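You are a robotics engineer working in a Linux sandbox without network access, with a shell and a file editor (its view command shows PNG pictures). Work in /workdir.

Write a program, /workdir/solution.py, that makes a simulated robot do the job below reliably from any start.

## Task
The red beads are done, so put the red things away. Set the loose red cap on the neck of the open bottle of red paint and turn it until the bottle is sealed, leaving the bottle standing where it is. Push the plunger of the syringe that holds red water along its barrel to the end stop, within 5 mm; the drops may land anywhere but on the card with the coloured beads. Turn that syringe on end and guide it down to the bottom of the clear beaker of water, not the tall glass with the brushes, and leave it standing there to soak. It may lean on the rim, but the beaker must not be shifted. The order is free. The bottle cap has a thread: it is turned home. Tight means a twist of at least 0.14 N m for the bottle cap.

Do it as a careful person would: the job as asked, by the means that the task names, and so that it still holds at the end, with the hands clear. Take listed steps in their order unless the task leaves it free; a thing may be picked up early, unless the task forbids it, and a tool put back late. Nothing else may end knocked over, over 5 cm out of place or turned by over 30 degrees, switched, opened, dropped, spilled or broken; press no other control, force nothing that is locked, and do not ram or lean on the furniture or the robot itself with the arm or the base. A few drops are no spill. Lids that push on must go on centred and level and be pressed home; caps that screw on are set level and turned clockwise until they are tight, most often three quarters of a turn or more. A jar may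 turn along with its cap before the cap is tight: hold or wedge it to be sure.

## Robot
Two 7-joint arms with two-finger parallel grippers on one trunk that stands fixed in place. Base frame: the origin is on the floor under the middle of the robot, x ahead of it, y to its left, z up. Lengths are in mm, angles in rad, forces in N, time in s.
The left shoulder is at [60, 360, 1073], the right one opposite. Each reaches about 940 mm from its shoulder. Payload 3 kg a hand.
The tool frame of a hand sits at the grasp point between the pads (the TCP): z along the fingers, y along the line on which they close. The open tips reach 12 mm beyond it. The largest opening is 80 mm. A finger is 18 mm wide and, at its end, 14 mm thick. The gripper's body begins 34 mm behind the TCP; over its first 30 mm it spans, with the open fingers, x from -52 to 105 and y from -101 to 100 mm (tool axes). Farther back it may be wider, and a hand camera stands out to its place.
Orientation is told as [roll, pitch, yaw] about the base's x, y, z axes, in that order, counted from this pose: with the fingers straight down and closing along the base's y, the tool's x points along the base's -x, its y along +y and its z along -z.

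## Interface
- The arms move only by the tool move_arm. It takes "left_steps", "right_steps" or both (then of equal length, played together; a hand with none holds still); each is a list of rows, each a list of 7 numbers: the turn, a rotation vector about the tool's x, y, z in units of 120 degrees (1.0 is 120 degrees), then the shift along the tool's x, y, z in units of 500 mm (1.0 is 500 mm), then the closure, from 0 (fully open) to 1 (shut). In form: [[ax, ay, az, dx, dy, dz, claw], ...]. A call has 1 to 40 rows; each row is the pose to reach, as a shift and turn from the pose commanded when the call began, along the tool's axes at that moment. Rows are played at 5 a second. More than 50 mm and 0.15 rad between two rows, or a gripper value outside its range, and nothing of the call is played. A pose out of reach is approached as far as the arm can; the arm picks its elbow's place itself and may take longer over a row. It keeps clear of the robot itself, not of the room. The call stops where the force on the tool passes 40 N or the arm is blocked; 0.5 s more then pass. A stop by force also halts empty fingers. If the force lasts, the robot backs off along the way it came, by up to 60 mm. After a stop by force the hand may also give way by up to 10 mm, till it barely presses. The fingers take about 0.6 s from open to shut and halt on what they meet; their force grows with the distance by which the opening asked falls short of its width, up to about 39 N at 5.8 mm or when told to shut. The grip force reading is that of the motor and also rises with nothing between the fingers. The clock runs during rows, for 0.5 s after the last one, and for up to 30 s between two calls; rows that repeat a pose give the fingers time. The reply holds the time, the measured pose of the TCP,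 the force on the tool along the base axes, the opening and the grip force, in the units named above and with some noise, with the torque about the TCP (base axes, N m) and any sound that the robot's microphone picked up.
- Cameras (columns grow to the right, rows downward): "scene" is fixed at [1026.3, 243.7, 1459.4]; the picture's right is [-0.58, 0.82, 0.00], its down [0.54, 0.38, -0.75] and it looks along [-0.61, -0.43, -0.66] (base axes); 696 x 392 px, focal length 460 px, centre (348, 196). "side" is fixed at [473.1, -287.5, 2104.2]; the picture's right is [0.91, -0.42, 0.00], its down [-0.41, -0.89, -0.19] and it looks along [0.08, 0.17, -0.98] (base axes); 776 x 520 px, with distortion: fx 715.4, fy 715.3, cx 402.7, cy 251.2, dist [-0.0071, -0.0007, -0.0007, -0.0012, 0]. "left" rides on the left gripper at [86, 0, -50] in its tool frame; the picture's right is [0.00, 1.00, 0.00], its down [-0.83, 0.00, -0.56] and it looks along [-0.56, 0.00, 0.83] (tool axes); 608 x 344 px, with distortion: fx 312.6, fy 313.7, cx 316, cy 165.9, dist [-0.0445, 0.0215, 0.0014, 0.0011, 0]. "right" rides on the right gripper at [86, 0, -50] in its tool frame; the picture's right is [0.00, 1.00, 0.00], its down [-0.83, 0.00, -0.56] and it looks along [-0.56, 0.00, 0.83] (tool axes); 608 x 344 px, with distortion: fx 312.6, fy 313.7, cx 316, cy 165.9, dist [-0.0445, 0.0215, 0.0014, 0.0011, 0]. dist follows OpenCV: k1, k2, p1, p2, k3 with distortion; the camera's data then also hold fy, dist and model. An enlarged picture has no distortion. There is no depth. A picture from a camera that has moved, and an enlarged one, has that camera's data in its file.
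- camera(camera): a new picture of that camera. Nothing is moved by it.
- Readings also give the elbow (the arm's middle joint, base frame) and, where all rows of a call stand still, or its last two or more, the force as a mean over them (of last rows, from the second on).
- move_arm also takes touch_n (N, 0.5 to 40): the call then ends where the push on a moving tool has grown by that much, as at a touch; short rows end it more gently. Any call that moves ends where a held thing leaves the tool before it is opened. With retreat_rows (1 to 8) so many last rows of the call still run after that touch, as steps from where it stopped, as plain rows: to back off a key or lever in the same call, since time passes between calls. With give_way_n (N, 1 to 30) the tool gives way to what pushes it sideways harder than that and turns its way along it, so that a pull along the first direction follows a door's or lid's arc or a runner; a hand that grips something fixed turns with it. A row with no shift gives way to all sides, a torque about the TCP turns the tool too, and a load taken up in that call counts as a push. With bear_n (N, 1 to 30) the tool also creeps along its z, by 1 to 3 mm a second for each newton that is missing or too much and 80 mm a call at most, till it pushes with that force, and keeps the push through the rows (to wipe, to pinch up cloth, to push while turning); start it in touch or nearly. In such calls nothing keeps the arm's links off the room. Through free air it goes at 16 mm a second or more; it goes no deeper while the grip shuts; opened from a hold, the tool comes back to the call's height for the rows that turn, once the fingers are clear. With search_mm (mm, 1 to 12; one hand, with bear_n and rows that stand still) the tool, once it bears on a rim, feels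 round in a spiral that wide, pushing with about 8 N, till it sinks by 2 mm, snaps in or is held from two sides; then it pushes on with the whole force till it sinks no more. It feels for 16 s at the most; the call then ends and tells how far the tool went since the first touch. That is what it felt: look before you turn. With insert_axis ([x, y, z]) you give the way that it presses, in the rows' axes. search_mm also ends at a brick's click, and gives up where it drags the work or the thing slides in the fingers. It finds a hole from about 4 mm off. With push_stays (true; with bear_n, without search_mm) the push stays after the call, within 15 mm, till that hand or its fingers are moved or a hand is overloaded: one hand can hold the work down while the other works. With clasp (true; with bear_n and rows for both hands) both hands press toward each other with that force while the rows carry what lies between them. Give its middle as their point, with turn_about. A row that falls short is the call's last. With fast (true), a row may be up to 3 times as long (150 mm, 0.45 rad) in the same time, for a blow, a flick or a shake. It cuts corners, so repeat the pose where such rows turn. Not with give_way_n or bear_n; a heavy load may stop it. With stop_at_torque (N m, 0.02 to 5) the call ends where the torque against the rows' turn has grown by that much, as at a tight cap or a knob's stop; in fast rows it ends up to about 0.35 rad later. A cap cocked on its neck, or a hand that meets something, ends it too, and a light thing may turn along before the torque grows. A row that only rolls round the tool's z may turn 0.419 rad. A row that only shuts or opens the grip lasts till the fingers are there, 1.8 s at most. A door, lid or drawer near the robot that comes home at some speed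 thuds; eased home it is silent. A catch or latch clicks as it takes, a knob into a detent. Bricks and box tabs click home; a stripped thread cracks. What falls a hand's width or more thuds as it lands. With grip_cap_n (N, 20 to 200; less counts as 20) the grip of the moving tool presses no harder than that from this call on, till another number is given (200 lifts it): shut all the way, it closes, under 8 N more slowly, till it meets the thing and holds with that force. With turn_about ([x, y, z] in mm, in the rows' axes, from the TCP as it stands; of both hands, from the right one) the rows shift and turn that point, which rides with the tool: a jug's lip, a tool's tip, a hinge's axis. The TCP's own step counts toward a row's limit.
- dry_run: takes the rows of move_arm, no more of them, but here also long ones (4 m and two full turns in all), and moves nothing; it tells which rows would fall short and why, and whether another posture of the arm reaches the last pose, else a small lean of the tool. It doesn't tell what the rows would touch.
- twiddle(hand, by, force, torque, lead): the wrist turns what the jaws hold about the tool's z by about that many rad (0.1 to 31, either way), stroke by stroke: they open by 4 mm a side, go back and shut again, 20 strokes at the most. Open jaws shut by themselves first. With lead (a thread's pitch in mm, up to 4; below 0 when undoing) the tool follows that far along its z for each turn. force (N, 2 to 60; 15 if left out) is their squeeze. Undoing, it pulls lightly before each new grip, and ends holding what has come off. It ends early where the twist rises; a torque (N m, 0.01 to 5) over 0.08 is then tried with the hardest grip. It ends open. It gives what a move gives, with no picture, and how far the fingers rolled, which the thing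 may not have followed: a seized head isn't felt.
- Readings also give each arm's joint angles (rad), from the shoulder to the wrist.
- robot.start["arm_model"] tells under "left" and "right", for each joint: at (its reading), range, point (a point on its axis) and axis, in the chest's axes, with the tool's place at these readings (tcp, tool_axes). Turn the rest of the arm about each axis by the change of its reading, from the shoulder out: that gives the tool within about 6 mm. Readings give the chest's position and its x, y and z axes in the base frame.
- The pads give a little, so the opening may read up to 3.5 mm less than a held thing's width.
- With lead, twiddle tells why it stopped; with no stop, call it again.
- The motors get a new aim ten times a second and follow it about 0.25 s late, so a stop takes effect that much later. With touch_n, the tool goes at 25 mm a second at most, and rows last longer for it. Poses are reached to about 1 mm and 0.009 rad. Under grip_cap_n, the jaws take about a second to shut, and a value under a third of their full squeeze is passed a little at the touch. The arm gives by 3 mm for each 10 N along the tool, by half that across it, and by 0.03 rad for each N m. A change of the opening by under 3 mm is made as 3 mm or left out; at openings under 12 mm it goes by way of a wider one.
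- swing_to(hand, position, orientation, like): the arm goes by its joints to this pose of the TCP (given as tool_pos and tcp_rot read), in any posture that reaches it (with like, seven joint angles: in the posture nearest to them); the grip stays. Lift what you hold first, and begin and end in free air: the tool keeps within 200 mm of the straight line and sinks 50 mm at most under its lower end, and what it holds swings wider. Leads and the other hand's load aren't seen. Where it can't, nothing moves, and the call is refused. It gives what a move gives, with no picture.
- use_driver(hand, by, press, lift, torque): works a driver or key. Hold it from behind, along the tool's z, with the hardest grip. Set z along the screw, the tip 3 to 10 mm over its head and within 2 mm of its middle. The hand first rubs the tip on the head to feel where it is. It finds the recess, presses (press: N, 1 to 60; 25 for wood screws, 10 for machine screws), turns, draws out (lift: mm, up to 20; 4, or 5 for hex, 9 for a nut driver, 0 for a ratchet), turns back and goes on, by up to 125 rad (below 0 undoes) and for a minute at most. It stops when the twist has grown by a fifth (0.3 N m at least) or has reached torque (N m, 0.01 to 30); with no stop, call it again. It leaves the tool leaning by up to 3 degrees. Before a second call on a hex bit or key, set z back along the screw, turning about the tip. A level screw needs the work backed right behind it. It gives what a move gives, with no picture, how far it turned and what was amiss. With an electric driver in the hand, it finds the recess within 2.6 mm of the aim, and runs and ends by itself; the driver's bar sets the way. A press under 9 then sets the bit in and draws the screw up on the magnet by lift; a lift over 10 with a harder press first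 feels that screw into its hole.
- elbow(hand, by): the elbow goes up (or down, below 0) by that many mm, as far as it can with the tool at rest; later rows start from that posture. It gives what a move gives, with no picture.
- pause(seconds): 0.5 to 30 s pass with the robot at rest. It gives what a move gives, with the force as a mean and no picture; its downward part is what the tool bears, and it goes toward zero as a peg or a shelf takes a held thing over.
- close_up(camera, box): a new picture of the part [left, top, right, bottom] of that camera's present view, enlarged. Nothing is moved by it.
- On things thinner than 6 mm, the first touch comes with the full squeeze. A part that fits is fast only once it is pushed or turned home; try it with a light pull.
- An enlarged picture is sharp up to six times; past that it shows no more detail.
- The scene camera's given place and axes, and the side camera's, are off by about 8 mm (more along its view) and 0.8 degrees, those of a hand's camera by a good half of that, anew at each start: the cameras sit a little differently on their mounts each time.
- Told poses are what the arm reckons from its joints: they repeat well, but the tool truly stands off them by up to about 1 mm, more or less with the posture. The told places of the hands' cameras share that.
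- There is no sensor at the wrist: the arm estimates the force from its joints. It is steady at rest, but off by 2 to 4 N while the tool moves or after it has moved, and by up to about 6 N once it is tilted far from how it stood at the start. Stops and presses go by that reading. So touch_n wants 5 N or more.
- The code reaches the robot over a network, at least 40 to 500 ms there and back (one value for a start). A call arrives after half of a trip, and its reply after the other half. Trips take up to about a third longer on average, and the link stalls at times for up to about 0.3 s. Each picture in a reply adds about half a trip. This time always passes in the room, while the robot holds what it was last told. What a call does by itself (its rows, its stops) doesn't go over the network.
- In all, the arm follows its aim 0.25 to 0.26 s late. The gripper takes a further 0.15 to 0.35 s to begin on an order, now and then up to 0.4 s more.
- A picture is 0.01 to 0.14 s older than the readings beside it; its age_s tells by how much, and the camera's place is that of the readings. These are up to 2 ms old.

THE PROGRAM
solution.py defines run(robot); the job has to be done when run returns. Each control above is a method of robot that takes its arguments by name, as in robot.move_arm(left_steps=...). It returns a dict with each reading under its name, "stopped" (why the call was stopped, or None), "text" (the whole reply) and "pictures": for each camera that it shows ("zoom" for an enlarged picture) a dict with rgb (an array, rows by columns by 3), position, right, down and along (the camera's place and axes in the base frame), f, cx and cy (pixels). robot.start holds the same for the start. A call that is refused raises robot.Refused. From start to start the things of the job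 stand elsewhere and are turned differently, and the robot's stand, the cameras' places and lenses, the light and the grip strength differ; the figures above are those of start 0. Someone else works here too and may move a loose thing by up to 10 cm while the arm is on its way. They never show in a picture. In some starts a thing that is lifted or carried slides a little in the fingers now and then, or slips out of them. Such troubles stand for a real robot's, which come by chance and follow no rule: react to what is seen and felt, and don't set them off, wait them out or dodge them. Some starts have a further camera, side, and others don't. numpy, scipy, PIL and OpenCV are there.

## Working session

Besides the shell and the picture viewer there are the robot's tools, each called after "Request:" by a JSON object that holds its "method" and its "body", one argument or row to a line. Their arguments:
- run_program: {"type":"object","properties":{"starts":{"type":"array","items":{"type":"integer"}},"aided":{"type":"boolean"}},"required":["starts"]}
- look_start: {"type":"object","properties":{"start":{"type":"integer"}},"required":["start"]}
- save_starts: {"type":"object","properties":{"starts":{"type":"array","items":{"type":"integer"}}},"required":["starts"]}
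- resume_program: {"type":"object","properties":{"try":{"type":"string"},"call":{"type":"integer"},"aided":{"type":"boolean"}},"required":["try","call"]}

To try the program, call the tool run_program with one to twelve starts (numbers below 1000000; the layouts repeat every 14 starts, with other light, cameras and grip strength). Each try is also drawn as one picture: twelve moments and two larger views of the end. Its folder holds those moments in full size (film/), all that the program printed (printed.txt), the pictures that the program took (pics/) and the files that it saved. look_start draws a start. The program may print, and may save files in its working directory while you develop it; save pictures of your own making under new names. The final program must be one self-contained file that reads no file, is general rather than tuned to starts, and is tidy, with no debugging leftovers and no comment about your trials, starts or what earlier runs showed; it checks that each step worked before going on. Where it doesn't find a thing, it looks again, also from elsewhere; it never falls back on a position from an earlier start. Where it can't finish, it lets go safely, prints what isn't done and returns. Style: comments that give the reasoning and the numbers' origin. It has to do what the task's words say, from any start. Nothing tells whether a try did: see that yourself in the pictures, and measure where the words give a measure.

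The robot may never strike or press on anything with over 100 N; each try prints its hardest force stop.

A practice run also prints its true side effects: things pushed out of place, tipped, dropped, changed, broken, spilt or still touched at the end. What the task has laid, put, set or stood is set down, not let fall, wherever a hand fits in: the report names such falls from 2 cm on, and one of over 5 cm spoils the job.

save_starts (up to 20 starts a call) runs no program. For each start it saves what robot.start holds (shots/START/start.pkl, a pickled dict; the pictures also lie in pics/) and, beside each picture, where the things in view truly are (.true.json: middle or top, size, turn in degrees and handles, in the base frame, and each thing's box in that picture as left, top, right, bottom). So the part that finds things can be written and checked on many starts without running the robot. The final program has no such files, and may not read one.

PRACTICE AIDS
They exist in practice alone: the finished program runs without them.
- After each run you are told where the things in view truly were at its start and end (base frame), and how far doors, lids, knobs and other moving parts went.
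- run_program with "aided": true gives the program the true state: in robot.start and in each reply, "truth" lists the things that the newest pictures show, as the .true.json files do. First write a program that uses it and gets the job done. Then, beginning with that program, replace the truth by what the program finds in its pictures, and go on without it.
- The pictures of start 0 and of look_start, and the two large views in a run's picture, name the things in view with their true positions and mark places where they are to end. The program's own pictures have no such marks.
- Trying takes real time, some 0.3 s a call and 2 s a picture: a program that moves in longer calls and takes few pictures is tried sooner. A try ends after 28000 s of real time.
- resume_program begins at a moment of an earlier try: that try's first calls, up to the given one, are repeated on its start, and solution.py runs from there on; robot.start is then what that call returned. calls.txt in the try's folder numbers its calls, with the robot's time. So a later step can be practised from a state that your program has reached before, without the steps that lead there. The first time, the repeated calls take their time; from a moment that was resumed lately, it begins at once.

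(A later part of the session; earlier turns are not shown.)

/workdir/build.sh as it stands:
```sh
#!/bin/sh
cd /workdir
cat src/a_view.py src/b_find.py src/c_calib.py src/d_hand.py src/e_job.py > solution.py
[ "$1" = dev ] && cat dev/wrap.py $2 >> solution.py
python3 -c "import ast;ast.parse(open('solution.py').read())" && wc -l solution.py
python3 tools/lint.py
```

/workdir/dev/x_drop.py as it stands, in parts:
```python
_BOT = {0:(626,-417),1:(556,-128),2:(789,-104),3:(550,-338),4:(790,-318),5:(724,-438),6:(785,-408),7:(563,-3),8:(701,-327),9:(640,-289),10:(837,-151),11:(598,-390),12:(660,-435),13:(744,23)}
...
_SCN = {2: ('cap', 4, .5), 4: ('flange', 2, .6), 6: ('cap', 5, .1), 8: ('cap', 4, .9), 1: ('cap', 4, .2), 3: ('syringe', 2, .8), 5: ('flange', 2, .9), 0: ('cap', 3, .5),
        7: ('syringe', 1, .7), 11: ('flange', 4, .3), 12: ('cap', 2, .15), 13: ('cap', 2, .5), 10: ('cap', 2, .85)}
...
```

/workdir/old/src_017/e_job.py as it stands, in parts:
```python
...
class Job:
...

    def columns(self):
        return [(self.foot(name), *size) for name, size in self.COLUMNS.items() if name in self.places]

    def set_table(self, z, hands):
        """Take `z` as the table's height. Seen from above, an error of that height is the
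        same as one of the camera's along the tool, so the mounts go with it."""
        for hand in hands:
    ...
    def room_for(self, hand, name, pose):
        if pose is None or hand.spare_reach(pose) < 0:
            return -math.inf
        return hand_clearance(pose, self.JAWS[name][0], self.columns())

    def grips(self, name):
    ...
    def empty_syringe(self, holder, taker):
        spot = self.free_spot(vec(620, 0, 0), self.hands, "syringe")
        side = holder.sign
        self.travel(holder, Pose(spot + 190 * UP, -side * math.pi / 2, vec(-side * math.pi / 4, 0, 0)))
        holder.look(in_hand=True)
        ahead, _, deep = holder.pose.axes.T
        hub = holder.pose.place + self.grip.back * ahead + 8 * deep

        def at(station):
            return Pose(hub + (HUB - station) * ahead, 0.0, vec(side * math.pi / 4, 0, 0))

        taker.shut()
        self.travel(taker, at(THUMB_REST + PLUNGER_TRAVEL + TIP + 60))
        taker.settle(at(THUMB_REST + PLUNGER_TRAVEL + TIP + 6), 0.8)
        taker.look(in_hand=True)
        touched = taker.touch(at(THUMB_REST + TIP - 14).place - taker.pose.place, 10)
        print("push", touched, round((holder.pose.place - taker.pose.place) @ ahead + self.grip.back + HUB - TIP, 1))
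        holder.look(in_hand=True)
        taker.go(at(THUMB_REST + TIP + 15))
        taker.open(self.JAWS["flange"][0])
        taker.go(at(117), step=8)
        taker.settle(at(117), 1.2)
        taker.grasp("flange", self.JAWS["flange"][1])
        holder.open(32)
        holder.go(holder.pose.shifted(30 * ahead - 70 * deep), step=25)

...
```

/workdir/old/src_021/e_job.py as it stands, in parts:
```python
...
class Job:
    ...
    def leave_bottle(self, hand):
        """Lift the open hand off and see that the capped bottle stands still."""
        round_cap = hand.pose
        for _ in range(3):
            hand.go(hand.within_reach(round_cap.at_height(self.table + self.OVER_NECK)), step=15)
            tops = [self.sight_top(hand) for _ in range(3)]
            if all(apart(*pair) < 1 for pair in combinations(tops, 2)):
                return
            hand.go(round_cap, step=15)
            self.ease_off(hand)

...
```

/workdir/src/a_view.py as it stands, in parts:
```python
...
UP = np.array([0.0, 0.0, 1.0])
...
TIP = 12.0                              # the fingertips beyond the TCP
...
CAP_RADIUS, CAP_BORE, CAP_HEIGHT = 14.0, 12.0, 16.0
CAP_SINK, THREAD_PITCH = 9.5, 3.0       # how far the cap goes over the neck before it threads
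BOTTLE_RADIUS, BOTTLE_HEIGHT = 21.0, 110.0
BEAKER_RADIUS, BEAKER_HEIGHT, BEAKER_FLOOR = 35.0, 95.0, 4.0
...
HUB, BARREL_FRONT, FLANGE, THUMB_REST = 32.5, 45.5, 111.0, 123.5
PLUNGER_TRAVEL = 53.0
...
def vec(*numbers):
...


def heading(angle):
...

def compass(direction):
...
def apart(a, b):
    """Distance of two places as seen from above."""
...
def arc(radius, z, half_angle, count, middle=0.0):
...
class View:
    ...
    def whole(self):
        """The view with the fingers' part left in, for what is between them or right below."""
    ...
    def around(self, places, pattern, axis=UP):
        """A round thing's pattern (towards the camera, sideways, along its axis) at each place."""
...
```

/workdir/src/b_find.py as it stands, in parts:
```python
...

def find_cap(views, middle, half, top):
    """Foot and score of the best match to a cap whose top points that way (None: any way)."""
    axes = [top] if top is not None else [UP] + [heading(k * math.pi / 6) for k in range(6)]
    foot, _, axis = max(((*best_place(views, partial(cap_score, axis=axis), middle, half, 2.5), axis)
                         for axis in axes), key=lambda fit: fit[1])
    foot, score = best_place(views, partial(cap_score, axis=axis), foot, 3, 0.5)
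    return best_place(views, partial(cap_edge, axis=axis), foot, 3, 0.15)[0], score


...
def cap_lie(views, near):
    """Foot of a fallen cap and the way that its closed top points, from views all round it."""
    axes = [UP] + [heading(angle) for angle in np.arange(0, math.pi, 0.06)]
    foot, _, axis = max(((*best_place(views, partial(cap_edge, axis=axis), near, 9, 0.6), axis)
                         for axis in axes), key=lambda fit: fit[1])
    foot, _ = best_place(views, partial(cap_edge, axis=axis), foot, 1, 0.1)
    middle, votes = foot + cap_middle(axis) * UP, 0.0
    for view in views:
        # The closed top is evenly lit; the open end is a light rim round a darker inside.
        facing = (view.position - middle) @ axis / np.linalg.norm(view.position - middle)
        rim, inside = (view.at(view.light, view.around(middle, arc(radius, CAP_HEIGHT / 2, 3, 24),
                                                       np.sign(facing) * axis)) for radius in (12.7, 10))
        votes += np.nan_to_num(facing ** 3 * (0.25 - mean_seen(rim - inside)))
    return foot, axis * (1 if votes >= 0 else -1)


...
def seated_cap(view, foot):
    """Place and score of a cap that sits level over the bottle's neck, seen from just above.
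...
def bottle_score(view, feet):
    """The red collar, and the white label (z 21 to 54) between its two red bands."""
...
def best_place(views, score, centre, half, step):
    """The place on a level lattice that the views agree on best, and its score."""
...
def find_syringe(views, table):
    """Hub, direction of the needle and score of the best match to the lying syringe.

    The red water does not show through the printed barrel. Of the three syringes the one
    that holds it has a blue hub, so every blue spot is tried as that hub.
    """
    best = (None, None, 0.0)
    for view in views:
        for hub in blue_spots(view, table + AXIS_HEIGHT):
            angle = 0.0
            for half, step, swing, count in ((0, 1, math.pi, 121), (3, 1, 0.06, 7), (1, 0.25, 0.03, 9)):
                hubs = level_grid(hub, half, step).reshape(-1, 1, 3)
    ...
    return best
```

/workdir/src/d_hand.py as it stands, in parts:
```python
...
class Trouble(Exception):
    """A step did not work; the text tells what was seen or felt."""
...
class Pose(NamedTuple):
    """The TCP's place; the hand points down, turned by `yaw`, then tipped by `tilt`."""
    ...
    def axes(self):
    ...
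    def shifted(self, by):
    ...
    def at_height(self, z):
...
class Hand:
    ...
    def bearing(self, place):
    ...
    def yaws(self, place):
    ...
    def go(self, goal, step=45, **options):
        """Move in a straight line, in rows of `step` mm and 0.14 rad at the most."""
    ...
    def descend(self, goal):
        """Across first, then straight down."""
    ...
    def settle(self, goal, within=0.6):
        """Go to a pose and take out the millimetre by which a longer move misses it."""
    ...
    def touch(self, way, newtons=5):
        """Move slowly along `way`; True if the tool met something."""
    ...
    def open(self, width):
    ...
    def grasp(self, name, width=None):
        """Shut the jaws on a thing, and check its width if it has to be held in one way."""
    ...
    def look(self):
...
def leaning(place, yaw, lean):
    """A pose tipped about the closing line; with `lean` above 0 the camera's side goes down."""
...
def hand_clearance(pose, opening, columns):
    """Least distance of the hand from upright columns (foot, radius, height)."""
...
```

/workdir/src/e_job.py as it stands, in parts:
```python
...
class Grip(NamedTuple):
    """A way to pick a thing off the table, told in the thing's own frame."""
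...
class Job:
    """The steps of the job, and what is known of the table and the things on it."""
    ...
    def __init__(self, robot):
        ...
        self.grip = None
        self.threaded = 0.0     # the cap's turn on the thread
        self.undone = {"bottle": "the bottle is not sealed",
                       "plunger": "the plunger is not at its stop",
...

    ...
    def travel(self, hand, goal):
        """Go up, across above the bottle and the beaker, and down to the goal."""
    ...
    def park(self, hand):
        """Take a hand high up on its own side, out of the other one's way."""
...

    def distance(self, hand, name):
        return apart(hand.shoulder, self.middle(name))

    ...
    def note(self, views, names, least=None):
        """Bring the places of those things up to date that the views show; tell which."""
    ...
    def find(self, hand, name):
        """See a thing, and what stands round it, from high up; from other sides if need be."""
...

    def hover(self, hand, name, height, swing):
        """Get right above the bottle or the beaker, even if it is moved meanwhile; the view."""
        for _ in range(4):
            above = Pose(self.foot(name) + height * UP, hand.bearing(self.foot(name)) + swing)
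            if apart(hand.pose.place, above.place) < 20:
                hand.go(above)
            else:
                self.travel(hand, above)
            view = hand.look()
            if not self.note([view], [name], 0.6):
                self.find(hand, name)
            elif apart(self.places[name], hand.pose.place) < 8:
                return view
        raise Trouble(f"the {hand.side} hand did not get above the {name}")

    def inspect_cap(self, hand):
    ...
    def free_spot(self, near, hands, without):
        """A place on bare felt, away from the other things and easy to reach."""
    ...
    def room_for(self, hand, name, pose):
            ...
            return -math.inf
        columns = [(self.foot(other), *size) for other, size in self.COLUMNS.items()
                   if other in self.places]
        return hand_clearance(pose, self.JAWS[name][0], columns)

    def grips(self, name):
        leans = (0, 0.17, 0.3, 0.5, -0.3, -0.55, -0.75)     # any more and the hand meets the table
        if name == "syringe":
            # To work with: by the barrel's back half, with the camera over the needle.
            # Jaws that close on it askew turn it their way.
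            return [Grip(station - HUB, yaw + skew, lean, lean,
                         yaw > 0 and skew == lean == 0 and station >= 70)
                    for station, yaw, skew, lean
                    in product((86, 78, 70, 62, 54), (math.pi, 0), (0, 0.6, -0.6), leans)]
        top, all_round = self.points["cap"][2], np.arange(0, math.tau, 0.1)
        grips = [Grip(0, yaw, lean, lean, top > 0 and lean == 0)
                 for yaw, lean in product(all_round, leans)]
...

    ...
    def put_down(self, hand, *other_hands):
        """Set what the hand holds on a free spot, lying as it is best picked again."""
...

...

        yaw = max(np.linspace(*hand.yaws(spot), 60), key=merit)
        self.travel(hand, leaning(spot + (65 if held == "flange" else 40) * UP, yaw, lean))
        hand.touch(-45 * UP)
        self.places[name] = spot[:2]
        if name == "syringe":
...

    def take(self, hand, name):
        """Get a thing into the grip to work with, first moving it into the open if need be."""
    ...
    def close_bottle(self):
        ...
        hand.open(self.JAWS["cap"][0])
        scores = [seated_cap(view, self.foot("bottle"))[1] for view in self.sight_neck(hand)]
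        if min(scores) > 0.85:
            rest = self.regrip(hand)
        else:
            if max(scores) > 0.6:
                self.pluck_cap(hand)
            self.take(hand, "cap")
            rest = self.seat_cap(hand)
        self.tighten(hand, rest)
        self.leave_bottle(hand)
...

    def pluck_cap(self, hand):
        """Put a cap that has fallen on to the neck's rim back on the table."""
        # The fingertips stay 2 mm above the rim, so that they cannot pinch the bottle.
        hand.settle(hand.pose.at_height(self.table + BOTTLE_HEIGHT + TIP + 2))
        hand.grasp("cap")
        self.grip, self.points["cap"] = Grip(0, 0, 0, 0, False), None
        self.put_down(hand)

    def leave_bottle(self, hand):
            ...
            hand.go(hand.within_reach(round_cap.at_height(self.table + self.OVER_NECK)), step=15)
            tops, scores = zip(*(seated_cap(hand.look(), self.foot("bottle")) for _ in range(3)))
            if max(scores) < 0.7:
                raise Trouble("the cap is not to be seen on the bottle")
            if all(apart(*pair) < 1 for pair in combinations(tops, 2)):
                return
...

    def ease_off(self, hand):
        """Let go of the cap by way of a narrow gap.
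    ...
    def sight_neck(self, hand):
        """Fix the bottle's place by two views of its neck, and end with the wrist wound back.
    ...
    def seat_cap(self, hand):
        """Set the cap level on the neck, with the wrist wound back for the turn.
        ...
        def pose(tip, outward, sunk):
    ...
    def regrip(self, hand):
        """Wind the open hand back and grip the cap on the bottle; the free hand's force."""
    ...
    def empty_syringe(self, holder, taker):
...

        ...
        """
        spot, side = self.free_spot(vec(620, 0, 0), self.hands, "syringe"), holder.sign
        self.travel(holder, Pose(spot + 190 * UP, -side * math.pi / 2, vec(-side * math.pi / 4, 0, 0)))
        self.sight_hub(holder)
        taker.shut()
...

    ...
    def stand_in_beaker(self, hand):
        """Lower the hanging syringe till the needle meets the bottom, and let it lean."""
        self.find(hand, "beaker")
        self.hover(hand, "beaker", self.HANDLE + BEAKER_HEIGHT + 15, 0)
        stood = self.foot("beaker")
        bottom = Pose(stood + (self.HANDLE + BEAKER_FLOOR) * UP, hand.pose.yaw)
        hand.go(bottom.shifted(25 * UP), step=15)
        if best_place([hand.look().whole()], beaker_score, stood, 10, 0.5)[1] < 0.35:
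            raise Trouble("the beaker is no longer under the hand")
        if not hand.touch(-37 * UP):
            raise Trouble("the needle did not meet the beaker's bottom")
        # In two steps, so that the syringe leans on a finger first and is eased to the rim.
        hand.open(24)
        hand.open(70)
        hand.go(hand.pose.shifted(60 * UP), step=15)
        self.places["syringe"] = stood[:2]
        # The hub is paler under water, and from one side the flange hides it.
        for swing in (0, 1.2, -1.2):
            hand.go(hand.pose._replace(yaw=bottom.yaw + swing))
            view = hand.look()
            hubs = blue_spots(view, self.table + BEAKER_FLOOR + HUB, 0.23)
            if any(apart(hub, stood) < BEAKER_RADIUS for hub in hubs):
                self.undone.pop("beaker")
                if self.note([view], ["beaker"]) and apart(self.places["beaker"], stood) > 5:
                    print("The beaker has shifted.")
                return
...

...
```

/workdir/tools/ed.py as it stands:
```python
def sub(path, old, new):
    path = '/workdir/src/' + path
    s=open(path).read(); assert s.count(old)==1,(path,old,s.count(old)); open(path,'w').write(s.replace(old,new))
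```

```bash
cd /workdir; mkdir -p old/src_024; cp src/* old/src_024/; PYTHONPATH=tools python3 - <<'E'
from ed import sub
f='e_job.py'
sub(f,'''        self.threaded = 0.0     # the cap's turn on the thread
''','''        self.threaded = None    # the cap's turn on the thread, once it sits on the neck
''')
sub(f,'''    def hover(self, hand, name, height, swing):
        """Get right above the bottle or the beaker, even if it is moved meanwhile; the view."""
        for _ in range(4):
            above = Pose(self.foot(name) + height * UP, hand.bearing(self.foot(name)) + swing)
            if apart(hand.pose.place, above.place) < 20:
                hand.go(above)
            else:
                self.travel(hand, above)
            view = hand.look()
            if not self.note([view], [name], 0.6):
                self.find(hand, name)
            elif apart(self.places[name], hand.pose.place) < 8:
                return view
        raise Trouble(f"the {hand.side} hand did not get above the {name}")
''','''    def hover(self, hand, name, pose_over):
        """Get to `pose_over(foot)` of the bottle or the beaker, even if it is moved; the view."""
        for _ in range(4):
            above = pose_over(self.foot(name))
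            if apart(hand.pose.place, above.place) < 20:
                hand.go(above)
            else:
                self.travel(hand, above)
            view = hand.look()
            if not self.note([view], [name], 0.6):
                self.find(hand, name)
            elif apart(pose_over(self.foot(name)).place, hand.pose.place) < 8:
                return view
        raise Trouble(f"the {hand.side} hand did not get above the {name}")
''')
sub(f,'''        for _ in range(4):
            views, necks = [], []
            for back in (math.pi, 0):
                views.append(self.hover(hand, "bottle", self.OVER_NECK, hand.swings[1] - back))
''','''        def over_neck(foot, unwound):
            return Pose(foot + self.OVER_NECK * UP, hand.yaws(foot)[1] - unwound)

        for _ in range(4):
            views, necks = [], []
            for unwound in (math.pi, 0):
                views.append(self.hover(hand, "bottle", partial(over_neck, unwound=unwound)))
''')
sub(f,'''            # To work with: by the barrel's back half, with the camera over the needle.
            # Jaws that close on it askew turn it their way.
            return [Grip(station - HUB, yaw + skew, lean, lean,
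                         yaw > 0 and skew == lean == 0 and station >= 70)
                    for station, yaw, skew, lean
                    in product((86, 78, 70, 62, 54), (math.pi, 0), (0, 0.6, -0.6), leans)]
''','''            # To work with: by the barrel's back half, with the camera over the needle.
            # Jaws that close on it askew turn it their way, unless they lean far and ride over it.
            return [Grip(station - HUB, yaw + skew, lean, lean,
                         yaw > 0 and skew == lean == 0 and station >= 70)
                    for station, yaw, skew, lean
                    in product((86, 78, 70, 62, 54), (math.pi, 0), (0, 0.6, -0.6), leans)
                    if not skew or abs(lean) < 0.6 and self.room_to_turn(station, skew)]
''')
sub(f,'''    def grips(self, name):
''','''    def room_to_turn(self, station, angle):
        """Whether the syringe, turned about a station, is clear of the bottle and the beaker."""
        needle, behind = self.points["syringe"], np.linspace(0, THUMB_REST + PLUNGER_TRAVEL, 20)
        line = (self.foot("syringe") + (HUB - station) * needle
                + (station - behind)[:, None] * heading(compass(needle) + angle))
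        return all(np.linalg.norm(line - foot, axis=1).min() > radius + 8
                   for foot, radius, _ in self.columns())

    def grips(self, name):
''')
sub(f,'''        columns = [(self.foot(other), *size) for other, size in self.COLUMNS.items()
                   if other in self.places]
        return hand_clearance(pose, self.JAWS[name][0], columns)
''','''        return hand_clearance(pose, self.JAWS[name][0], self.columns())
''')
sub(f,'''    def distance(self, hand, name):
''','''    def columns(self):
        return [(self.foot(name), *size) for name, size in self.COLUMNS.items()
                if name in self.places]

    def distance(self, hand, name):
''')
sub(f,'''        self.travel(hand, leaning(spot + (65 if held == "flange" else 40) * UP, yaw, lean))
        hand.touch(-45 * UP)
''','''        # The hand turns while it is level, since leaning it would twist the arm to its limits.
        self.travel(hand, Pose(spot + 260 * UP, yaw))
        # Should this fail, the next try is with the lean that the arm has managed before.
        self.grip = self.grip._replace(release=self.grip.lean)
        above = leaning(spot + (65 if held == "flange" else 40) * UP, yaw, lean)
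        hand.descend(above)
        hand.settle(above, 2)
        if not hand.touch(-45 * UP):
            raise Trouble(f"the {name} did not meet the table")
''')
sub(f,'''        scores = [seated_cap(view, self.foot("bottle"))[1] for view in self.sight_neck(hand)]
        if min(scores) > 0.85:
            rest = self.regrip(hand)
        else:
            if max(scores) > 0.6:
                self.pluck_cap(hand)
            self.take(hand, "cap")
            rest = self.seat_cap(hand)
''','''        if all(seated_cap(view, self.foot("bottle")) is None for view in self.sight_neck(hand)):
            self.threaded = None
        elif self.threaded is None:
            self.pluck_cap(hand)
        if self.threaded is None:
            self.take(hand, "cap")
            rest = self.seat_cap(hand)
        else:
            rest = self.regrip(hand)
''')
sub(f,'''        """Put a cap that has fallen on to the neck's rim back on the table."""
        # The fingertips stay 2 mm above the rim, so that they cannot pinch the bottle.
        hand.settle(hand.pose.at_height(self.table + BOTTLE_HEIGHT + TIP + 2))
        hand.grasp("cap")
        self.grip, self.points["cap"] = Grip(0, 0, 0, 0, False), None
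        self.put_down(hand)
''','''        """Put a cap that has fallen on to the neck back on the table, unless it sits there well."""
        # The fingertips stay 2 mm above the rim, so that they cannot pinch the bottle.
        grip = hand.pose.at_height(self.table + BOTTLE_HEIGHT + TIP + 2)
        hand.settle(grip)
        hand.grasp("cap")
        hand.holds = None
        hand.go(grip.shifted(8 * UP), step=4)
        collar, _ = best_height(hand.look(), bottle_score, self.foot("bottle"))
        if collar > 4:
            # The bottle comes along, so the cap has caught the thread.
            hand.go(grip, step=4)
            self.ease_off(hand)
            self.threaded = 0.0
        else:
            hand.holds, self.grip, self.points["cap"] = "cap", Grip(0, 0, 0, 0, False), None
            self.put_down(hand)

    def sight_top(self, hand):
        """The place of the cap on the bottle. From one side the light may glare on it."""
        middle = np.mean(hand.yaws(hand.pose.place))
        for swing in (0, 0.9, 0.9):
            if swing:
                yaw = hand.pose.yaw + math.copysign(swing, middle - start)
                hand.go(hand.pose._replace(yaw=yaw))
            top = seated_cap(hand.look(), self.foot("bottle"))
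            if top is not None:
                return top
        raise Trouble("the cap is not to be seen on the bottle")
''')
E
sed -n '/def seated_cap/,/^def bottle_score/p' src/b_find.py
```

```text
def seated_cap(view, foot):
    """Place and score of a cap that sits level over the bottle's neck, seen from just above.

    Such a cap scores about 1, one that hangs askew on the rim 0.65 and more, and the red
    collar of the open bottle up to 0.5.
    """
    return find_cap([view.whole()], foot + (BOTTLE_HEIGHT - CAP_SINK - 2) * UP, 8, UP)


def bottle_score(view, feet):
```

```bash
cd /workdir; PYTHONPATH=tools python3 - <<'E'
from ed import sub
f='e_job.py'
sub('b_find.py','''    """Place and score of a cap that sits level over the bottle's neck, seen from just above.

    Such a cap scores about 1, one that hangs askew on the rim 0.65 and more, and the red
    collar of the open bottle up to 0.5.
    """
    return find_cap([view.whole()], foot + (BOTTLE_HEIGHT - CAP_SINK - 2) * UP, 8, UP)
''','''    """Place of a cap on the bottle's neck, seen from just above; None if there is none.

    A level cap scores about 1, one that hangs askew on the rim 0.65 and more, and the red
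    collar of the open bottle up to 0.5.
    """
    place, score = find_cap([view.whole()], foot + (BOTTLE_HEIGHT - CAP_SINK - 2) * UP, 8, UP)
    return place if score > 0.6 else None
''')
sub(f,'''        collar, _ = best_height(hand.look(), bottle_score, self.foot("bottle"))
        if collar > 4:
''','''        standing, lifted = bottle_score(hand.look(), self.foot("bottle") + np.outer([0, 8], UP))
        if lifted > standing:
''')
sub(f,'''        middle = np.mean(hand.yaws(hand.pose.place))
        for swing in (0, 0.9, 0.9):
            if swing:
                yaw = hand.pose.yaw + math.copysign(swing, middle - start)
                hand.go(hand.pose._replace(yaw=yaw))
            top = seated_cap(hand.look(), self.foot("bottle"))
            if top is not None:
                return top
''','''        swing = math.copysign(0.9, np.mean(hand.yaws(hand.pose.place)) - hand.pose.yaw)
        for _ in range(3):
            top = seated_cap(hand.look(), self.foot("bottle"))
            if top is not None:
                return top
            hand.go(hand.pose._replace(yaw=hand.pose.yaw + swing))
''')
sub(f,'''            tops, scores = zip(*(seated_cap(hand.look(), self.foot("bottle")) for _ in range(3)))
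            if max(scores) < 0.7:
                raise Trouble("the cap is not to be seen on the bottle")
''','''            tops = [self.sight_top(hand) for _ in range(3)]
''')
sub(f,'''        """Lower the hanging syringe till the needle meets the bottom, and let it lean."""
        self.find(hand, "beaker")
        self.hover(hand, "beaker", self.HANDLE + BEAKER_HEIGHT + 15, 0)
        stood = self.foot("beaker")
        bottom = Pose(stood + (self.HANDLE + BEAKER_FLOOR) * UP, hand.pose.yaw)
        hand.go(bottom.shifted(25 * UP), step=15)
        if best_place([hand.look().whole()], beaker_score, stood, 10, 0.5)[1] < 0.35:
            raise Trouble("the beaker is no longer under the hand")
        if not hand.touch(-37 * UP):
            raise Trouble("the needle did not meet the beaker's bottom")
        # In two steps, so that the syringe leans on a finger first and is eased to the rim.
        hand.open(24)
        hand.open(70)
        hand.go(hand.pose.shifted(60 * UP), step=15)
        self.places["syringe"] = stood[:2]
        # The hub is paler under water, and from one side the flange hides it.
        for swing in (0, 1.2, -1.2):
            hand.go(hand.pose._replace(yaw=bottom.yaw + swing))
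''','''        """Lower the hanging syringe till the needle meets the bottom, and let it lean."""
        def over_bottom(foot, gap):
            # To reach a far beaker the hand leans; up to 0.35 rad the barrel clears the rim.
            lean = np.clip((apart(hand.shoulder, foot) - 765) / 300, 0, 0.35)
            pose = leaning(foot + (BEAKER_FLOOR + 40) * UP, hand.bearing(foot), lean)
            return pose.shifted((40 - gap - self.HANDLE) * pose.axes[:, 2])

        self.park(hand.partner)
        self.hover(hand, "beaker", partial(over_bottom, gap=BEAKER_HEIGHT + 15))
        stood = self.foot("beaker")
        hand.go(over_bottom(stood, 25), step=15)
        if best_place([hand.look().whole()], beaker_score, stood, 10, 0.5)[1] < 0.35:
            raise Trouble("the beaker is no longer under the hand")
        if not hand.touch(over_bottom(stood, -14).place - hand.pose.place):
            raise Trouble("the needle did not meet the beaker's bottom")
        # In two steps, so that the syringe leans on a finger first and is eased to the rim.
        hand.open(24)
        hand.open(70)
        hand.go(over_bottom(stood, 60), step=15)
        self.places["syringe"] = stood[:2]
        # The hub is paler under water, and from one side the flange hides it.
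        for swing in (0, 1.2, -1.2):
            hand.go(hand.pose._replace(yaw=hand.bearing(stood) + swing))
''')
E
grep -n "hover" src/e_job.py; ./build.sh
```

```text
158:    def hover(self, hand, name, pose_over):
430:                views.append(self.hover(hand, "bottle", partial(over_neck, unwound=unwound)))
647:        self.hover(hand, "beaker", partial(over_bottom, gap=BEAKER_HEIGHT + 15))
1355 solution.py
undefined set() set() unused set() long [215, 223, 237, 351, 588, 739, 898, 919, 1205, 1243]
```

```bash
cd /workdir; awk 'length>100{print FILENAME": "FNR": "$0}' src/*.py; cat tools/lg; cat tools/ev.py | head -50
```

```text
src/b_find.py: 32:     foot, _, axis = max(((*best_place(views, partial(cap_score, axis=axis), middle, half, 2.5), axis)
src/b_find.py: 40:     return ((np.hypot(sight[:, 0], sight[:, 1]) < BOTTLE_RADIUS) & (sight[:, 2] < BOTTLE_HEIGHT)).any()
src/b_find.py: 54:                                                        np.sign(facing) * axis)) for radius in (12.7, 10))
src/b_find.py: 168:             for half, step, swing, count in ((0, 1, math.pi, 121), (3, 1, 0.06, 7), (1, 0.25, 0.03, 9)):
src/d_hand.py: 134:         if np.linalg.norm(self.pose.place - goal.place) > 2.5 or abs(self.pose.yaw - goal.yaw) > 0.1:
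src/e_job.py: 100:                 self.travel(hand, Pose(vec(x + shift, y + 240 * hand.sign, z), yaw, vec(0, tilt, 0)))
src/e_job.py: 259:             return (min(room, 22) + 30 * (grip.fit and room > 8) + 40 * abs(grip.lean - grip.release)
src/e_job.py: 280:                 # The camera looks back under the hand, so from high up the hand stands off a little.
src/e_job.py: 566:             hand.go(Pose(vec(*self.places["bottle"], hand.pose.place[2]), hand.pose.yaw + turn_back))
src/e_job.py: 604:         self.travel(holder, Pose(spot + 190 * UP, -side * math.pi / 2, vec(-side * math.pi / 4, 0, 0)))
#!/bin/sh
sed -E 's/close_bottle>|soak_syringe>//; s/ t([0-9.]+|None) / /; s/stopped in row ([0-9]+).*got/TOUCH\1/; s/ +/ /g' "$1/log.txt"
# verdict from the log of aided runs
import re,sys,glob,math
for r in sys.argv[1:]:
    T={};first={};seat=None;rel=None;acc=0;last=None;hooks=0;slides=[];wob=0;ev=[]
    for l in open(r+'/log.txt'):
        if l.startswith('##'):
            ev.append(l[3:].strip().replace('The cap is tight after','cap').replace('The plunger meets its stop','plu').replace(' mm from where it is due.','').replace(' degrees.','')); continue
        w=l.split()[2]
        for k,v in re.findall(r' (cap|bot|syr|plu|bea)\(([^)]*)\)',l):
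            v=[float(x) for x in v.split(',') if x]
            if k!='plu' and k in T and math.hypot(v[0]-T[k][0],v[1]-T[k][1])>12 and abs(v[2]-T[k][2])<2 and (k in('bot','bea') or v[2]<775): ev.append(f"[{k} moved {T[k][:2]}->{v[:2]} at {l.split()[0]} {w.split('>',1)[-1]}]")
            T[k]=v; first.setdefault(k,v)
        hooks+='hook_cap' in w
        if 'ease_off' in w and 'leave' in w: wob+=1
        if 'stroke' in w or ('seat_cap>touch' in w):
            x=T['cap'][3]-T['bot'][3]
            if last is not None and 'stroke' in w: acc-=(x-last+180)%360-180
            last=x
    b=T['bot']
    print(r[5:],'rel',acc,'hooks',hooks,'damp',wob//3,'bot d',round(math.hypot(b[0]-first['bot'][0],b[1]-first['bot'][1])),'turn',(b[3]-first['bot'][3]+180)%360-180,'tilt',b[4],'plu',T['plu'],'syr z',T['syr'][2],'bea d',round(math.hypot(T['bea'][0]-first['bea'][0],T['bea'][1]-first['bea'][1])),'|',' '.join(ev))
```

```bash
cd /workdir; PYTHONPATH=tools python3 - <<'E'
from ed import sub
f='b_find.py'
sub(f,'''def find_cap(views, middle, half, top):
    """Foot and score of the best match to a cap whose top points that way (None: any way)."""
    axes = [top] if top is not None else [UP] + [heading(k * math.pi / 6) for k in range(6)]
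    foot, _, axis = max(((*best_place(views, partial(cap_score, axis=axis), middle, half, 2.5), axis)
                         for axis in axes), key=lambda fit: fit[1])
''','''def best_lie(views, score, axes, *lattice):
    """The place on a lattice and the axis, of those given, with which a cap fits best."""
    fits = [(*best_place(views, partial(score, axis=axis), *lattice), axis) for axis in axes]
    foot, _, axis = max(fits, key=lambda fit: fit[1])
    return foot, axis


def find_cap(views, middle, half, top):
    """Foot and score of the best match to a cap whose top points that way (None: any way)."""
    axes = [top] if top is not None else [UP] + [heading(k * math.pi / 6) for k in range(6)]
    foot, axis = best_lie(views, cap_score, axes, middle, half, 2.5)
''')
sub(f,'''    return ((np.hypot(sight[:, 0], sight[:, 1]) < BOTTLE_RADIUS) & (sight[:, 2] < BOTTLE_HEIGHT)).any()
''','''    return any((np.hypot(sight[:, 0], sight[:, 1]) < BOTTLE_RADIUS) & (sight[:, 2] < BOTTLE_HEIGHT))
''')
sub(f,'''    foot, _, axis = max(((*best_place(views, partial(cap_edge, axis=axis), near, 9, 0.6), axis)
                         for axis in axes), key=lambda fit: fit[1])
''','''    foot, axis = best_lie(views, cap_edge, axes, near, 9, 0.6)
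''')
sub(f,'''        rim, inside = (view.at(view.light, view.around(middle, arc(radius, CAP_HEIGHT / 2, 3, 24),
                                                       np.sign(facing) * axis)) for radius in (12.7, 10))
''','''        rings = (arc(radius, CAP_HEIGHT / 2, 3, 24) for radius in (12.7, 10))
        rim, inside = (view.at(view.light, view.around(middle, ring, np.sign(facing) * axis))
                       for ring in rings)
''')
sub(f,'''    best = (None, None, 0.0)
    for view in views:''','''    best = (None, None, 0.0)
    coarse_to_fine = ((0, 1, math.pi, 121), (3, 1, 0.06, 7), (1, 0.25, 0.03, 9))
    for view in views:''')
sub(f,'''in ((0, 1, math.pi, 121), (3, 1, 0.06, 7), (1, 0.25, 0.03, 9)):''','''in coarse_to_fine:''')
f='d_hand.py'
sub(f,'''        if np.linalg.norm(self.pose.place - goal.place) > 2.5 or abs(self.pose.yaw - goal.yaw) > 0.1:
''','''        miss = np.linalg.norm(self.pose.place - goal.place)
        if miss > 2.5 or abs(self.pose.yaw - goal.yaw) > 0.1:
''')
f='e_job.py'
sub(f,'''                self.travel(hand, Pose(vec(x + shift, y + 240 * hand.sign, z), yaw, vec(0, tilt, 0)))
''','''                place = vec(x + shift, y + 240 * hand.sign, z)
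                self.travel(hand, Pose(place, yaw, vec(0, tilt, 0)))
''')
sub(f,'''            return (min(room, 22) + 30 * (grip.fit and room > 8) + 40 * abs(grip.lean - grip.release)
                    + grip.back / 20 - 8 * abs(grip.lean) - abs(pose.yaw - hand.pose.yaw))
''','''            gain = 30 * (grip.fit and room > 8) + 40 * abs(grip.lean - grip.release)
            effort = 8 * abs(grip.lean) + abs(pose.yaw - hand.pose.yaw)
            return min(room, 22) + gain + grip.back / 20 - effort
''')
sub(f,'''                # The camera looks back under the hand, so from high up the hand stands off a little.
''','''                # The camera looks back under the hand, so high up the hand stands off a little.
''')
sub(f,'''            hand.go(Pose(vec(*self.places["bottle"], hand.pose.place[2]), hand.pose.yaw + turn_back))
''','''            upright = vec(*self.places["bottle"], hand.pose.place[2])
            hand.go(Pose(upright, hand.pose.yaw + turn_back))
''')
sub(f,'''        spot, side = self.free_spot(vec(620, 0, 0), self.hands, "syringe"), holder.sign
        self.travel(holder, Pose(spot + 190 * UP, -side * math.pi / 2, vec(-side * math.pi / 4, 0, 0)))
''','''        spot = self.free_spot(vec(620, 0, 0), self.hands, "syringe")
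        inwards = -holder.sign * math.pi / 2
        self.travel(holder, Pose(spot + 190 * UP, inwards, vec(inwards / 2, 0, 0)))
''')
E
cat > dev/x_more.py <<'E'
# forced far-beaker lean on layouts 0,4,6; forced "forget that the cap is seated" on 0 and 7
_sib0 = Job.stand_in_beaker
def _lay(job):
    b = job.places['bottle']; return min(_BOT, key=lambda k: apart(_BOT[k], b))
def _sib(self, hand):
    s0 = hand.shoulder.copy()
    clip0 = np.clip
    if _lay(self) in (0, 6):
        np.clip = lambda v, a, b: (0.35 if _lay(self) == 6 else 0.2) if b == 0.35 else clip0(v, a, b)
    try: _sib0(self, hand)
    finally: np.clip = clip0
Job.stand_in_beaker = _sib
_tight0 = Job.tighten
_once = []
def _tight(self, hand, rest):
    if _lay(self) in (0, 7) and not _once:
        _once.append(1); self.ease_off(hand); self.threaded = None
        raise Trouble('forced forgetting')
    _tight0(self, hand, rest)
Job.tighten = _tight
for k in (0, 7, 6): _SCN.pop(k, None)
E
cat dev/x_drop.py dev/x_more.py > dev/x_all.py; ./build.sh dev dev/x_all.py
```

```text
1486 solution.py
undefined set() set() unused set() long []
```

Request:
{"method": "run_program", "body": {
  "starts": [44,46,47,51,56,62,63],
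  "aided": true
}}

```text
start 44: the program ran to its end; ended at 276 s after 235 calls; force stops 0; side effects: none; picture: runs/025_start44/film.png
truly, at the start (base frame, mm): bottle of red watercolour middle [789.0, -104.0, 815.0], turned 125.0 degrees; blue-hub syringe plunger middle [700.0, -94.0, 767.0], slid to 30.6 (shut 0.0, open 53.0); blue-hub syringe middle [700.0, -156.0, 765.0], turned 0.0 degrees; lab beaker middle [729.0, 98.0, 807.0], turned -41.0 degrees; bottle cap middle [620.0, -250.0, 768.0], turned -90.0 degrees; green-hub syringe middle [819.0, -344.0, 765.0], turned 176.0 degrees; green-hub syringe plunger middle [817.0, -376.0, 766.0], slid to -0.0 (shut 0.0, open 53.0); needle guard middle [853.0, -310.0, 765.0], turned -177.0 degrees
truly, at the end (base frame, mm): bottle of red watercolour middle [790.0, -103.0, 815.0], turned 122.0 degrees; blue-hub syringe plunger middle [733.0, 121.0, 848.0], slid to 0.2 (shut 0.0, open 53.0); blue-hub syringe middle [733.0, 112.0, 818.0], turned -22.0 degrees; lab beaker middle [729.0, 98.0, 807.0], turned -41.0 degrees
truly, parts that move: blue-hub syringe plunger slides from 0 (shut) to 53 (open) mm: 30.6 at the start, -0 to 30.6 on the way, 0.2 at the end; green-hub syringe plunger slides from 0 (shut) to 53 (open) mm: -0 at the start, -0 to -0 on the way, -0 at the end; yellow-hub syringe plunger slides from 0 (shut) to 53 (open) mm: 25.5 at the start, 25.5 to 25.5 on the way, 25.5 at the end
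PICK True [0.  0.2 0.  0.  1. ]
DROP cap _run>close_bottle>seat_cap>sight_neck>hover>move_arm
Trouble: the right hand lost its grip on the cap.
The cap is tight after 263 degrees.
The plunger meets its stop +1.0 mm from where it is due.

start 46: the program ran to its end; ended at 452 s after 285 calls; force stops 0; side effects: none; picture: runs/025_start46/film.png
truly, at the start (base frame, mm): bottle of red watercolour middle [790.0, -318.0, 815.0], turned 109.0 degrees; blue-hub syringe plunger middle [750.0, 6.0, 767.0], slid to 30.6 (shut 0.0, open 53.0); blue-hub syringe middle [750.0, -56.0, 765.0], turned 0.0 degrees; lab beaker middle [772.0, 360.0, 807.0], turned -81.0 degrees; bottle cap middle [670.0, -150.0, 768.0], turned -90.0 degrees
truly, at the end (base frame, mm): bottle of red watercolour middle [790.0, -318.0, 815.0], turned 108.0 degrees; blue-hub syringe plunger middle [796.0, 362.0, 848.0], slid to 0.1 (shut 0.0, open 53.0); blue-hub syringe middle [787.0, 361.0, 817.0], turned -1.0 degrees; lab beaker middle [772.0, 360.0, 807.0], turned -81.0 degrees; bottle cap middle [790.0, -318.0, 866.0], turned -162.0 degrees
truly, parts that move: blue-hub syringe plunger slides from 0 (shut) to 53 (open) mm: 30.6 at the start, -0 to 30.6 on the way, 0.1 at the end; green-hub syringe plunger slides from 0 (shut) to 53 (open) mm: -0 at the start, -0 to -0 on the way, -0 at the end; yellow-hub syringe plunger slides from 0 (shut) to 53 (open) mm: 25.5 at the start, 25.5 to 25.5 on the way, 25.5 at the end
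PICK True [0.  0.3 0.  0.  1. ]
The cap is tight after 263 degrees.
The plunger meets its stop +0.0 mm from where it is due.
DROP flange _run>soak_syringe>_sib>stand_in_beaker>hover>travel>move_arm
Trouble: the left hand lost its grip on the flange.
The plunger meets its stop -0.1 mm from where it is due.

start 47: the program ran to its end; ended at 356 s after 247 calls; force stops 0; side effects: none; picture: runs/025_start47/film.png
truly, at the start (base frame, mm): bottle of red watercolour middle [724.0, -438.0, 815.0], turned 120.0 degrees; blue-hub syringe plunger middle [700.0, -44.0, 767.0], slid to 30.6 (shut 0.0, open 53.0); blue-hub syringe middle [700.0, -106.0, 765.0], turned 0.0 degrees; lab beaker middle [563.0, 18.0, 807.0], turned 94.0 degrees
truly, at the end (base frame, mm): bottle of red watercolour middle [725.0, -438.0, 815.0], turned 118.0 degrees; blue-hub syringe plunger middle [562.0, 3.0, 839.0], slid to -0.0 (shut 0.0, open 53.0); blue-hub syringe middle [558.0, 19.0, 812.0], turned 14.0 degrees; lab beaker middle [563.0, 18.0, 807.0], turned 94.0 degrees; bottle cap middle [725.0, -438.0, 866.0], turned -173.0 degrees
truly, parts that move: blue-hub syringe plunger slides from 0 (shut) to 53 (open) mm: 30.6 at the start, -0 to 30.6 on the way, -0 at the end; green-hub syringe plunger slides from 0 (shut) to 53 (open) mm: -0 at the start, -0 to -0 on the way, -0 at the end; yellow-hub syringe plunger slides from 0 (shut) to 53 (open) mm: 25.5 at the start, 25.5 to 25.5 on the way, 25.5 at the end
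PICK True [0.  0.3 0.  0.  1. ]
The cap is tight after 261 degrees.
The plunger meets its stop -0.8 mm from where it is due.
DROP flange _run>soak_syringe>_sib>stand_in_beaker>hover>travel>move_arm
Trouble: the left hand lost its grip on the flange.
Trouble: the left hand has no room to grip the syringe.
Trouble: the syringe is not to be seen.
Not done: the syringe does not stand in the beaker.

start 51: the program ran to its end; ended at 335 s after 243 calls; force stops 0; side effects: none; picture: runs/025_start51/film.png
truly, at the start (base frame, mm): bottle of red watercolour middle [640.0, -289.0, 815.0], turned -30.0 degrees; blue-hub syringe plunger middle [650.0, -94.0, 767.0], slid to 30.6 (shut 0.0, open 53.0); blue-hub syringe middle [650.0, -156.0, 765.0], turned 0.0 degrees; lab beaker middle [616.0, 133.0, 807.0], turned -80.0 degrees; bottle cap middle [570.0, -250.0, 768.0], turned -90.0 degrees; green-hub syringe middle [769.0, -344.0, 765.0], turned 176.0 degrees; green-hub syringe plunger middle [767.0, -376.0, 766.0], slid to -0.0 (shut 0.0, open 53.0); needle guard middle [803.0, -310.0, 765.0], turned -177.0 degrees; yellow-hub syringe middle [805.0, -349.0, 765.0], turned -177.0 degrees; yellow-hub syringe plunger middle [808.0, -406.0, 767.0], slid to 25.5 (shut 0.0, open 53.0); innermost cup of the lying stack middle [915.0, 167.0, 790.0], turned -148.0 degrees; needle guard middle [772.0, -519.0, 763.0], turned -20.0 degrees; stacked paper cup middle [918.0, 163.0, 789.0], turned 40.0 degrees; stacked paper cup middle [921.0, 158.0, 788.0], turned 19.0 degrees; stacked paper cup middle [924.0, 154.0, 787.0], turned -155.0 degrees; stacked paper cup middle [927.0, 149.0, 787.0], turned -140.0 degrees
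truly, at the end (base frame, mm): bottle of red watercolour middle [640.0, -287.0, 815.0], turned -32.0 degrees; blue-hub syringe plunger middle [631.0, 150.0, 849.0], slid to -0.0 (shut 0.0, open 53.0); blue-hub syringe middle [626.0, 144.0, 818.0], turned -22.0 degrees; lab beaker middle [616.0, 133.0, 807.0], turned -80.0 degrees; bottle cap middle [640.0, -287.0, 866.0], turned -170.0 degrees
truly, parts that move: blue-hub syringe plunger slides from 0 (shut) to 53 (open) mm: 30.6 at the start, -0 to 30.6 on the way, -0 at the end; green-hub syringe plunger slides from 0 (shut) to 53 (open) mm: -0 at the start, -0 to -0 on the way, -0 at the end; yellow-hub syringe plunger slides from 0 (shut) to 53 (open) mm: 25.5 at the start, 25.5 to 25.5 on the way, 25.5 at the end
PICK True [ 0.    0.2   0.5  -0.85  0.  ]
Trouble: the right arm does not reach [ 574. -460.  800.].
LIE [0. 0. 1.] [ 588.9 -462.6] (589, -463, 768, -125, 0)
PICK False [0. 1. 0. 0. 1.]
PICK True [0.  6.1 0.  0.  1. ]
The cap is tight after 264 degrees.
The plunger meets its stop +0.2 mm from where it is due.

start 56: the program ran to its end; ended at 391 s after 300 calls; force stops 0; side effects: none; picture: runs/025_start56/film.png
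truly, at the start (base frame, mm): bottle of red watercolour middle [626.0, -417.0, 815.0], turned 133.0 degrees; blue-hub syringe plunger middle [750.0, -44.0, 767.0], slid to 30.6 (shut 0.0, open 53.0); blue-hub syringe middle [750.0, -106.0, 765.0], turned 0.0 degrees; lab beaker middle [688.0, 85.0, 807.0], turned 160.0 degrees
truly, at the end (base frame, mm): bottle of red watercolour middle [623.0, -417.0, 815.0], turned 131.0 degrees; blue-hub syringe plunger middle [670.0, 91.0, 840.0], slid to -0.0 (shut 0.0, open 53.0); blue-hub syringe middle [684.0, 85.0, 812.0], turned -22.0 degrees; lab beaker middle [688.0, 85.0, 807.0], turned 160.0 degrees; bottle cap middle [623.0, -417.0, 866.0], turned -172.0 degrees
truly, parts that move: blue-hub syringe plunger slides from 0 (shut) to 53 (open) mm: 30.6 at the start, -0 to 30.6 on the way, -0 at the end; green-hub syringe plunger slides from 0 (shut) to 53 (open) mm: -0 at the start, -0 to -0 on the way, -0 at the end; yellow-hub syringe plunger slides from 0 (shut) to 53 (open) mm: 25.5 at the start, 25.5 to 25.5 on the way, 25.5 at the end
PICK True [0.  0.3 0.  0.  1. ]
Trouble: forced forgetting.
The cap is tight after 261 degrees.
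The plunger meets its stop -0.9 mm from where it is due.
Trouble: the syringe is not to be seen in the beaker.
Trouble: the syringe is not to be seen.
Not done: the syringe does not stand in the beaker.

start 62: the program ran to its end; ended at 426 s after 256 calls; force stops 0; side effects: none; picture: runs/025_start62/film.png
truly, at the start (base frame, mm): bottle of red watercolour middle [785.0, -408.0, 815.0], turned -171.0 degrees; blue-hub syringe plunger middle [750.0, -44.0, 767.0], slid to 30.6 (shut 0.0, open 53.0); blue-hub syringe middle [750.0, -106.0, 765.0], turned 0.0 degrees; lab beaker middle [799.0, 225.0, 807.0], turned 148.0 degrees; bottle cap middle [670.0, -200.0, 768.0], turned -90.0 degrees
truly, at the end (base frame, mm): bottle of red watercolour middle [786.0, -408.0, 815.0], turned -174.0 degrees; blue-hub syringe plunger middle [780.0, 225.0, 840.0], slid to -0.0 (shut 0.0, open 53.0); blue-hub syringe middle [796.0, 223.0, 812.0], turned -5.0 degrees; lab beaker middle [799.0, 225.0, 807.0], turned 148.0 degrees; bottle cap middle [786.0, -408.0, 866.0], turned -174.0 degrees
truly, parts that move: blue-hub syringe plunger slides from 0 (shut) to 53 (open) mm: 30.6 at the start, -0 to 30.6 on the way, -0 at the end; green-hub syringe plunger slides from 0 (shut) to 53 (open) mm: -0 at the start, -0 to -0 on the way, -0 at the end; yellow-hub syringe plunger slides from 0 (shut) to 53 (open) mm: 25.5 at the start, 25.5 to 25.5 on the way, 25.5 at the end
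PICK True [0.  0.3 0.  0.  1. ]
The cap is tight after 265 degrees.
The plunger meets its stop +0.9 mm from where it is due.
Trouble: the syringe is not to be seen in the beaker.
Trouble: the syringe is not to be seen.
Not done: the syringe does not stand in the beaker.

start 63: the program ran to its end; ended at 303 s after 226 calls; force stops 0; side effects: none; picture: runs/025_start63/film.png
truly, at the start (base frame, mm): bottle of red watercolour middle [563.0, -3.0, 815.0], turned 153.0 degrees; blue-hub syringe plunger middle [700.0, 6.0, 767.0], slid to 30.6 (shut 0.0, open 53.0); blue-hub syringe middle [700.0, -56.0, 765.0], turned 0.0 degrees; lab beaker middle [645.0, 124.0, 807.0], turned 66.0 degrees; bottle cap middle [620.0, -150.0, 768.0], turned -90.0 degrees
truly, at the end (base frame, mm): bottle of red watercolour middle [562.0, -3.0, 815.0], turned 153.0 degrees; blue-hub syringe plunger middle [670.0, 125.0, 848.0], slid to -0.0 (shut 0.0, open 53.0); blue-hub syringe middle [660.0, 125.0, 817.0], turned -23.0 degrees; lab beaker middle [645.0, 124.0, 807.0], turned 66.0 degrees
truly, parts that move: blue-hub syringe plunger slides from 0 (shut) to 53 (open) mm: 30.6 at the start, -0 to 30.6 on the way, -0 at the end; green-hub syringe plunger slides from 0 (shut) to 53 (open) mm: -0 at the start, -0 to -0 on the way, -0 at the end; yellow-hub syringe plunger slides from 0 (shut) to 53 (open) mm: 25.5 at the start, 25.5 to 25.5 on the way, 25.5 at the end
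PICK True [0.  0.4 0.  0.  1. ]
Trouble: forced forgetting.
The cap is tight after 260 degrees.
The plunger meets its stop -0.7 mm from where it is due.
```

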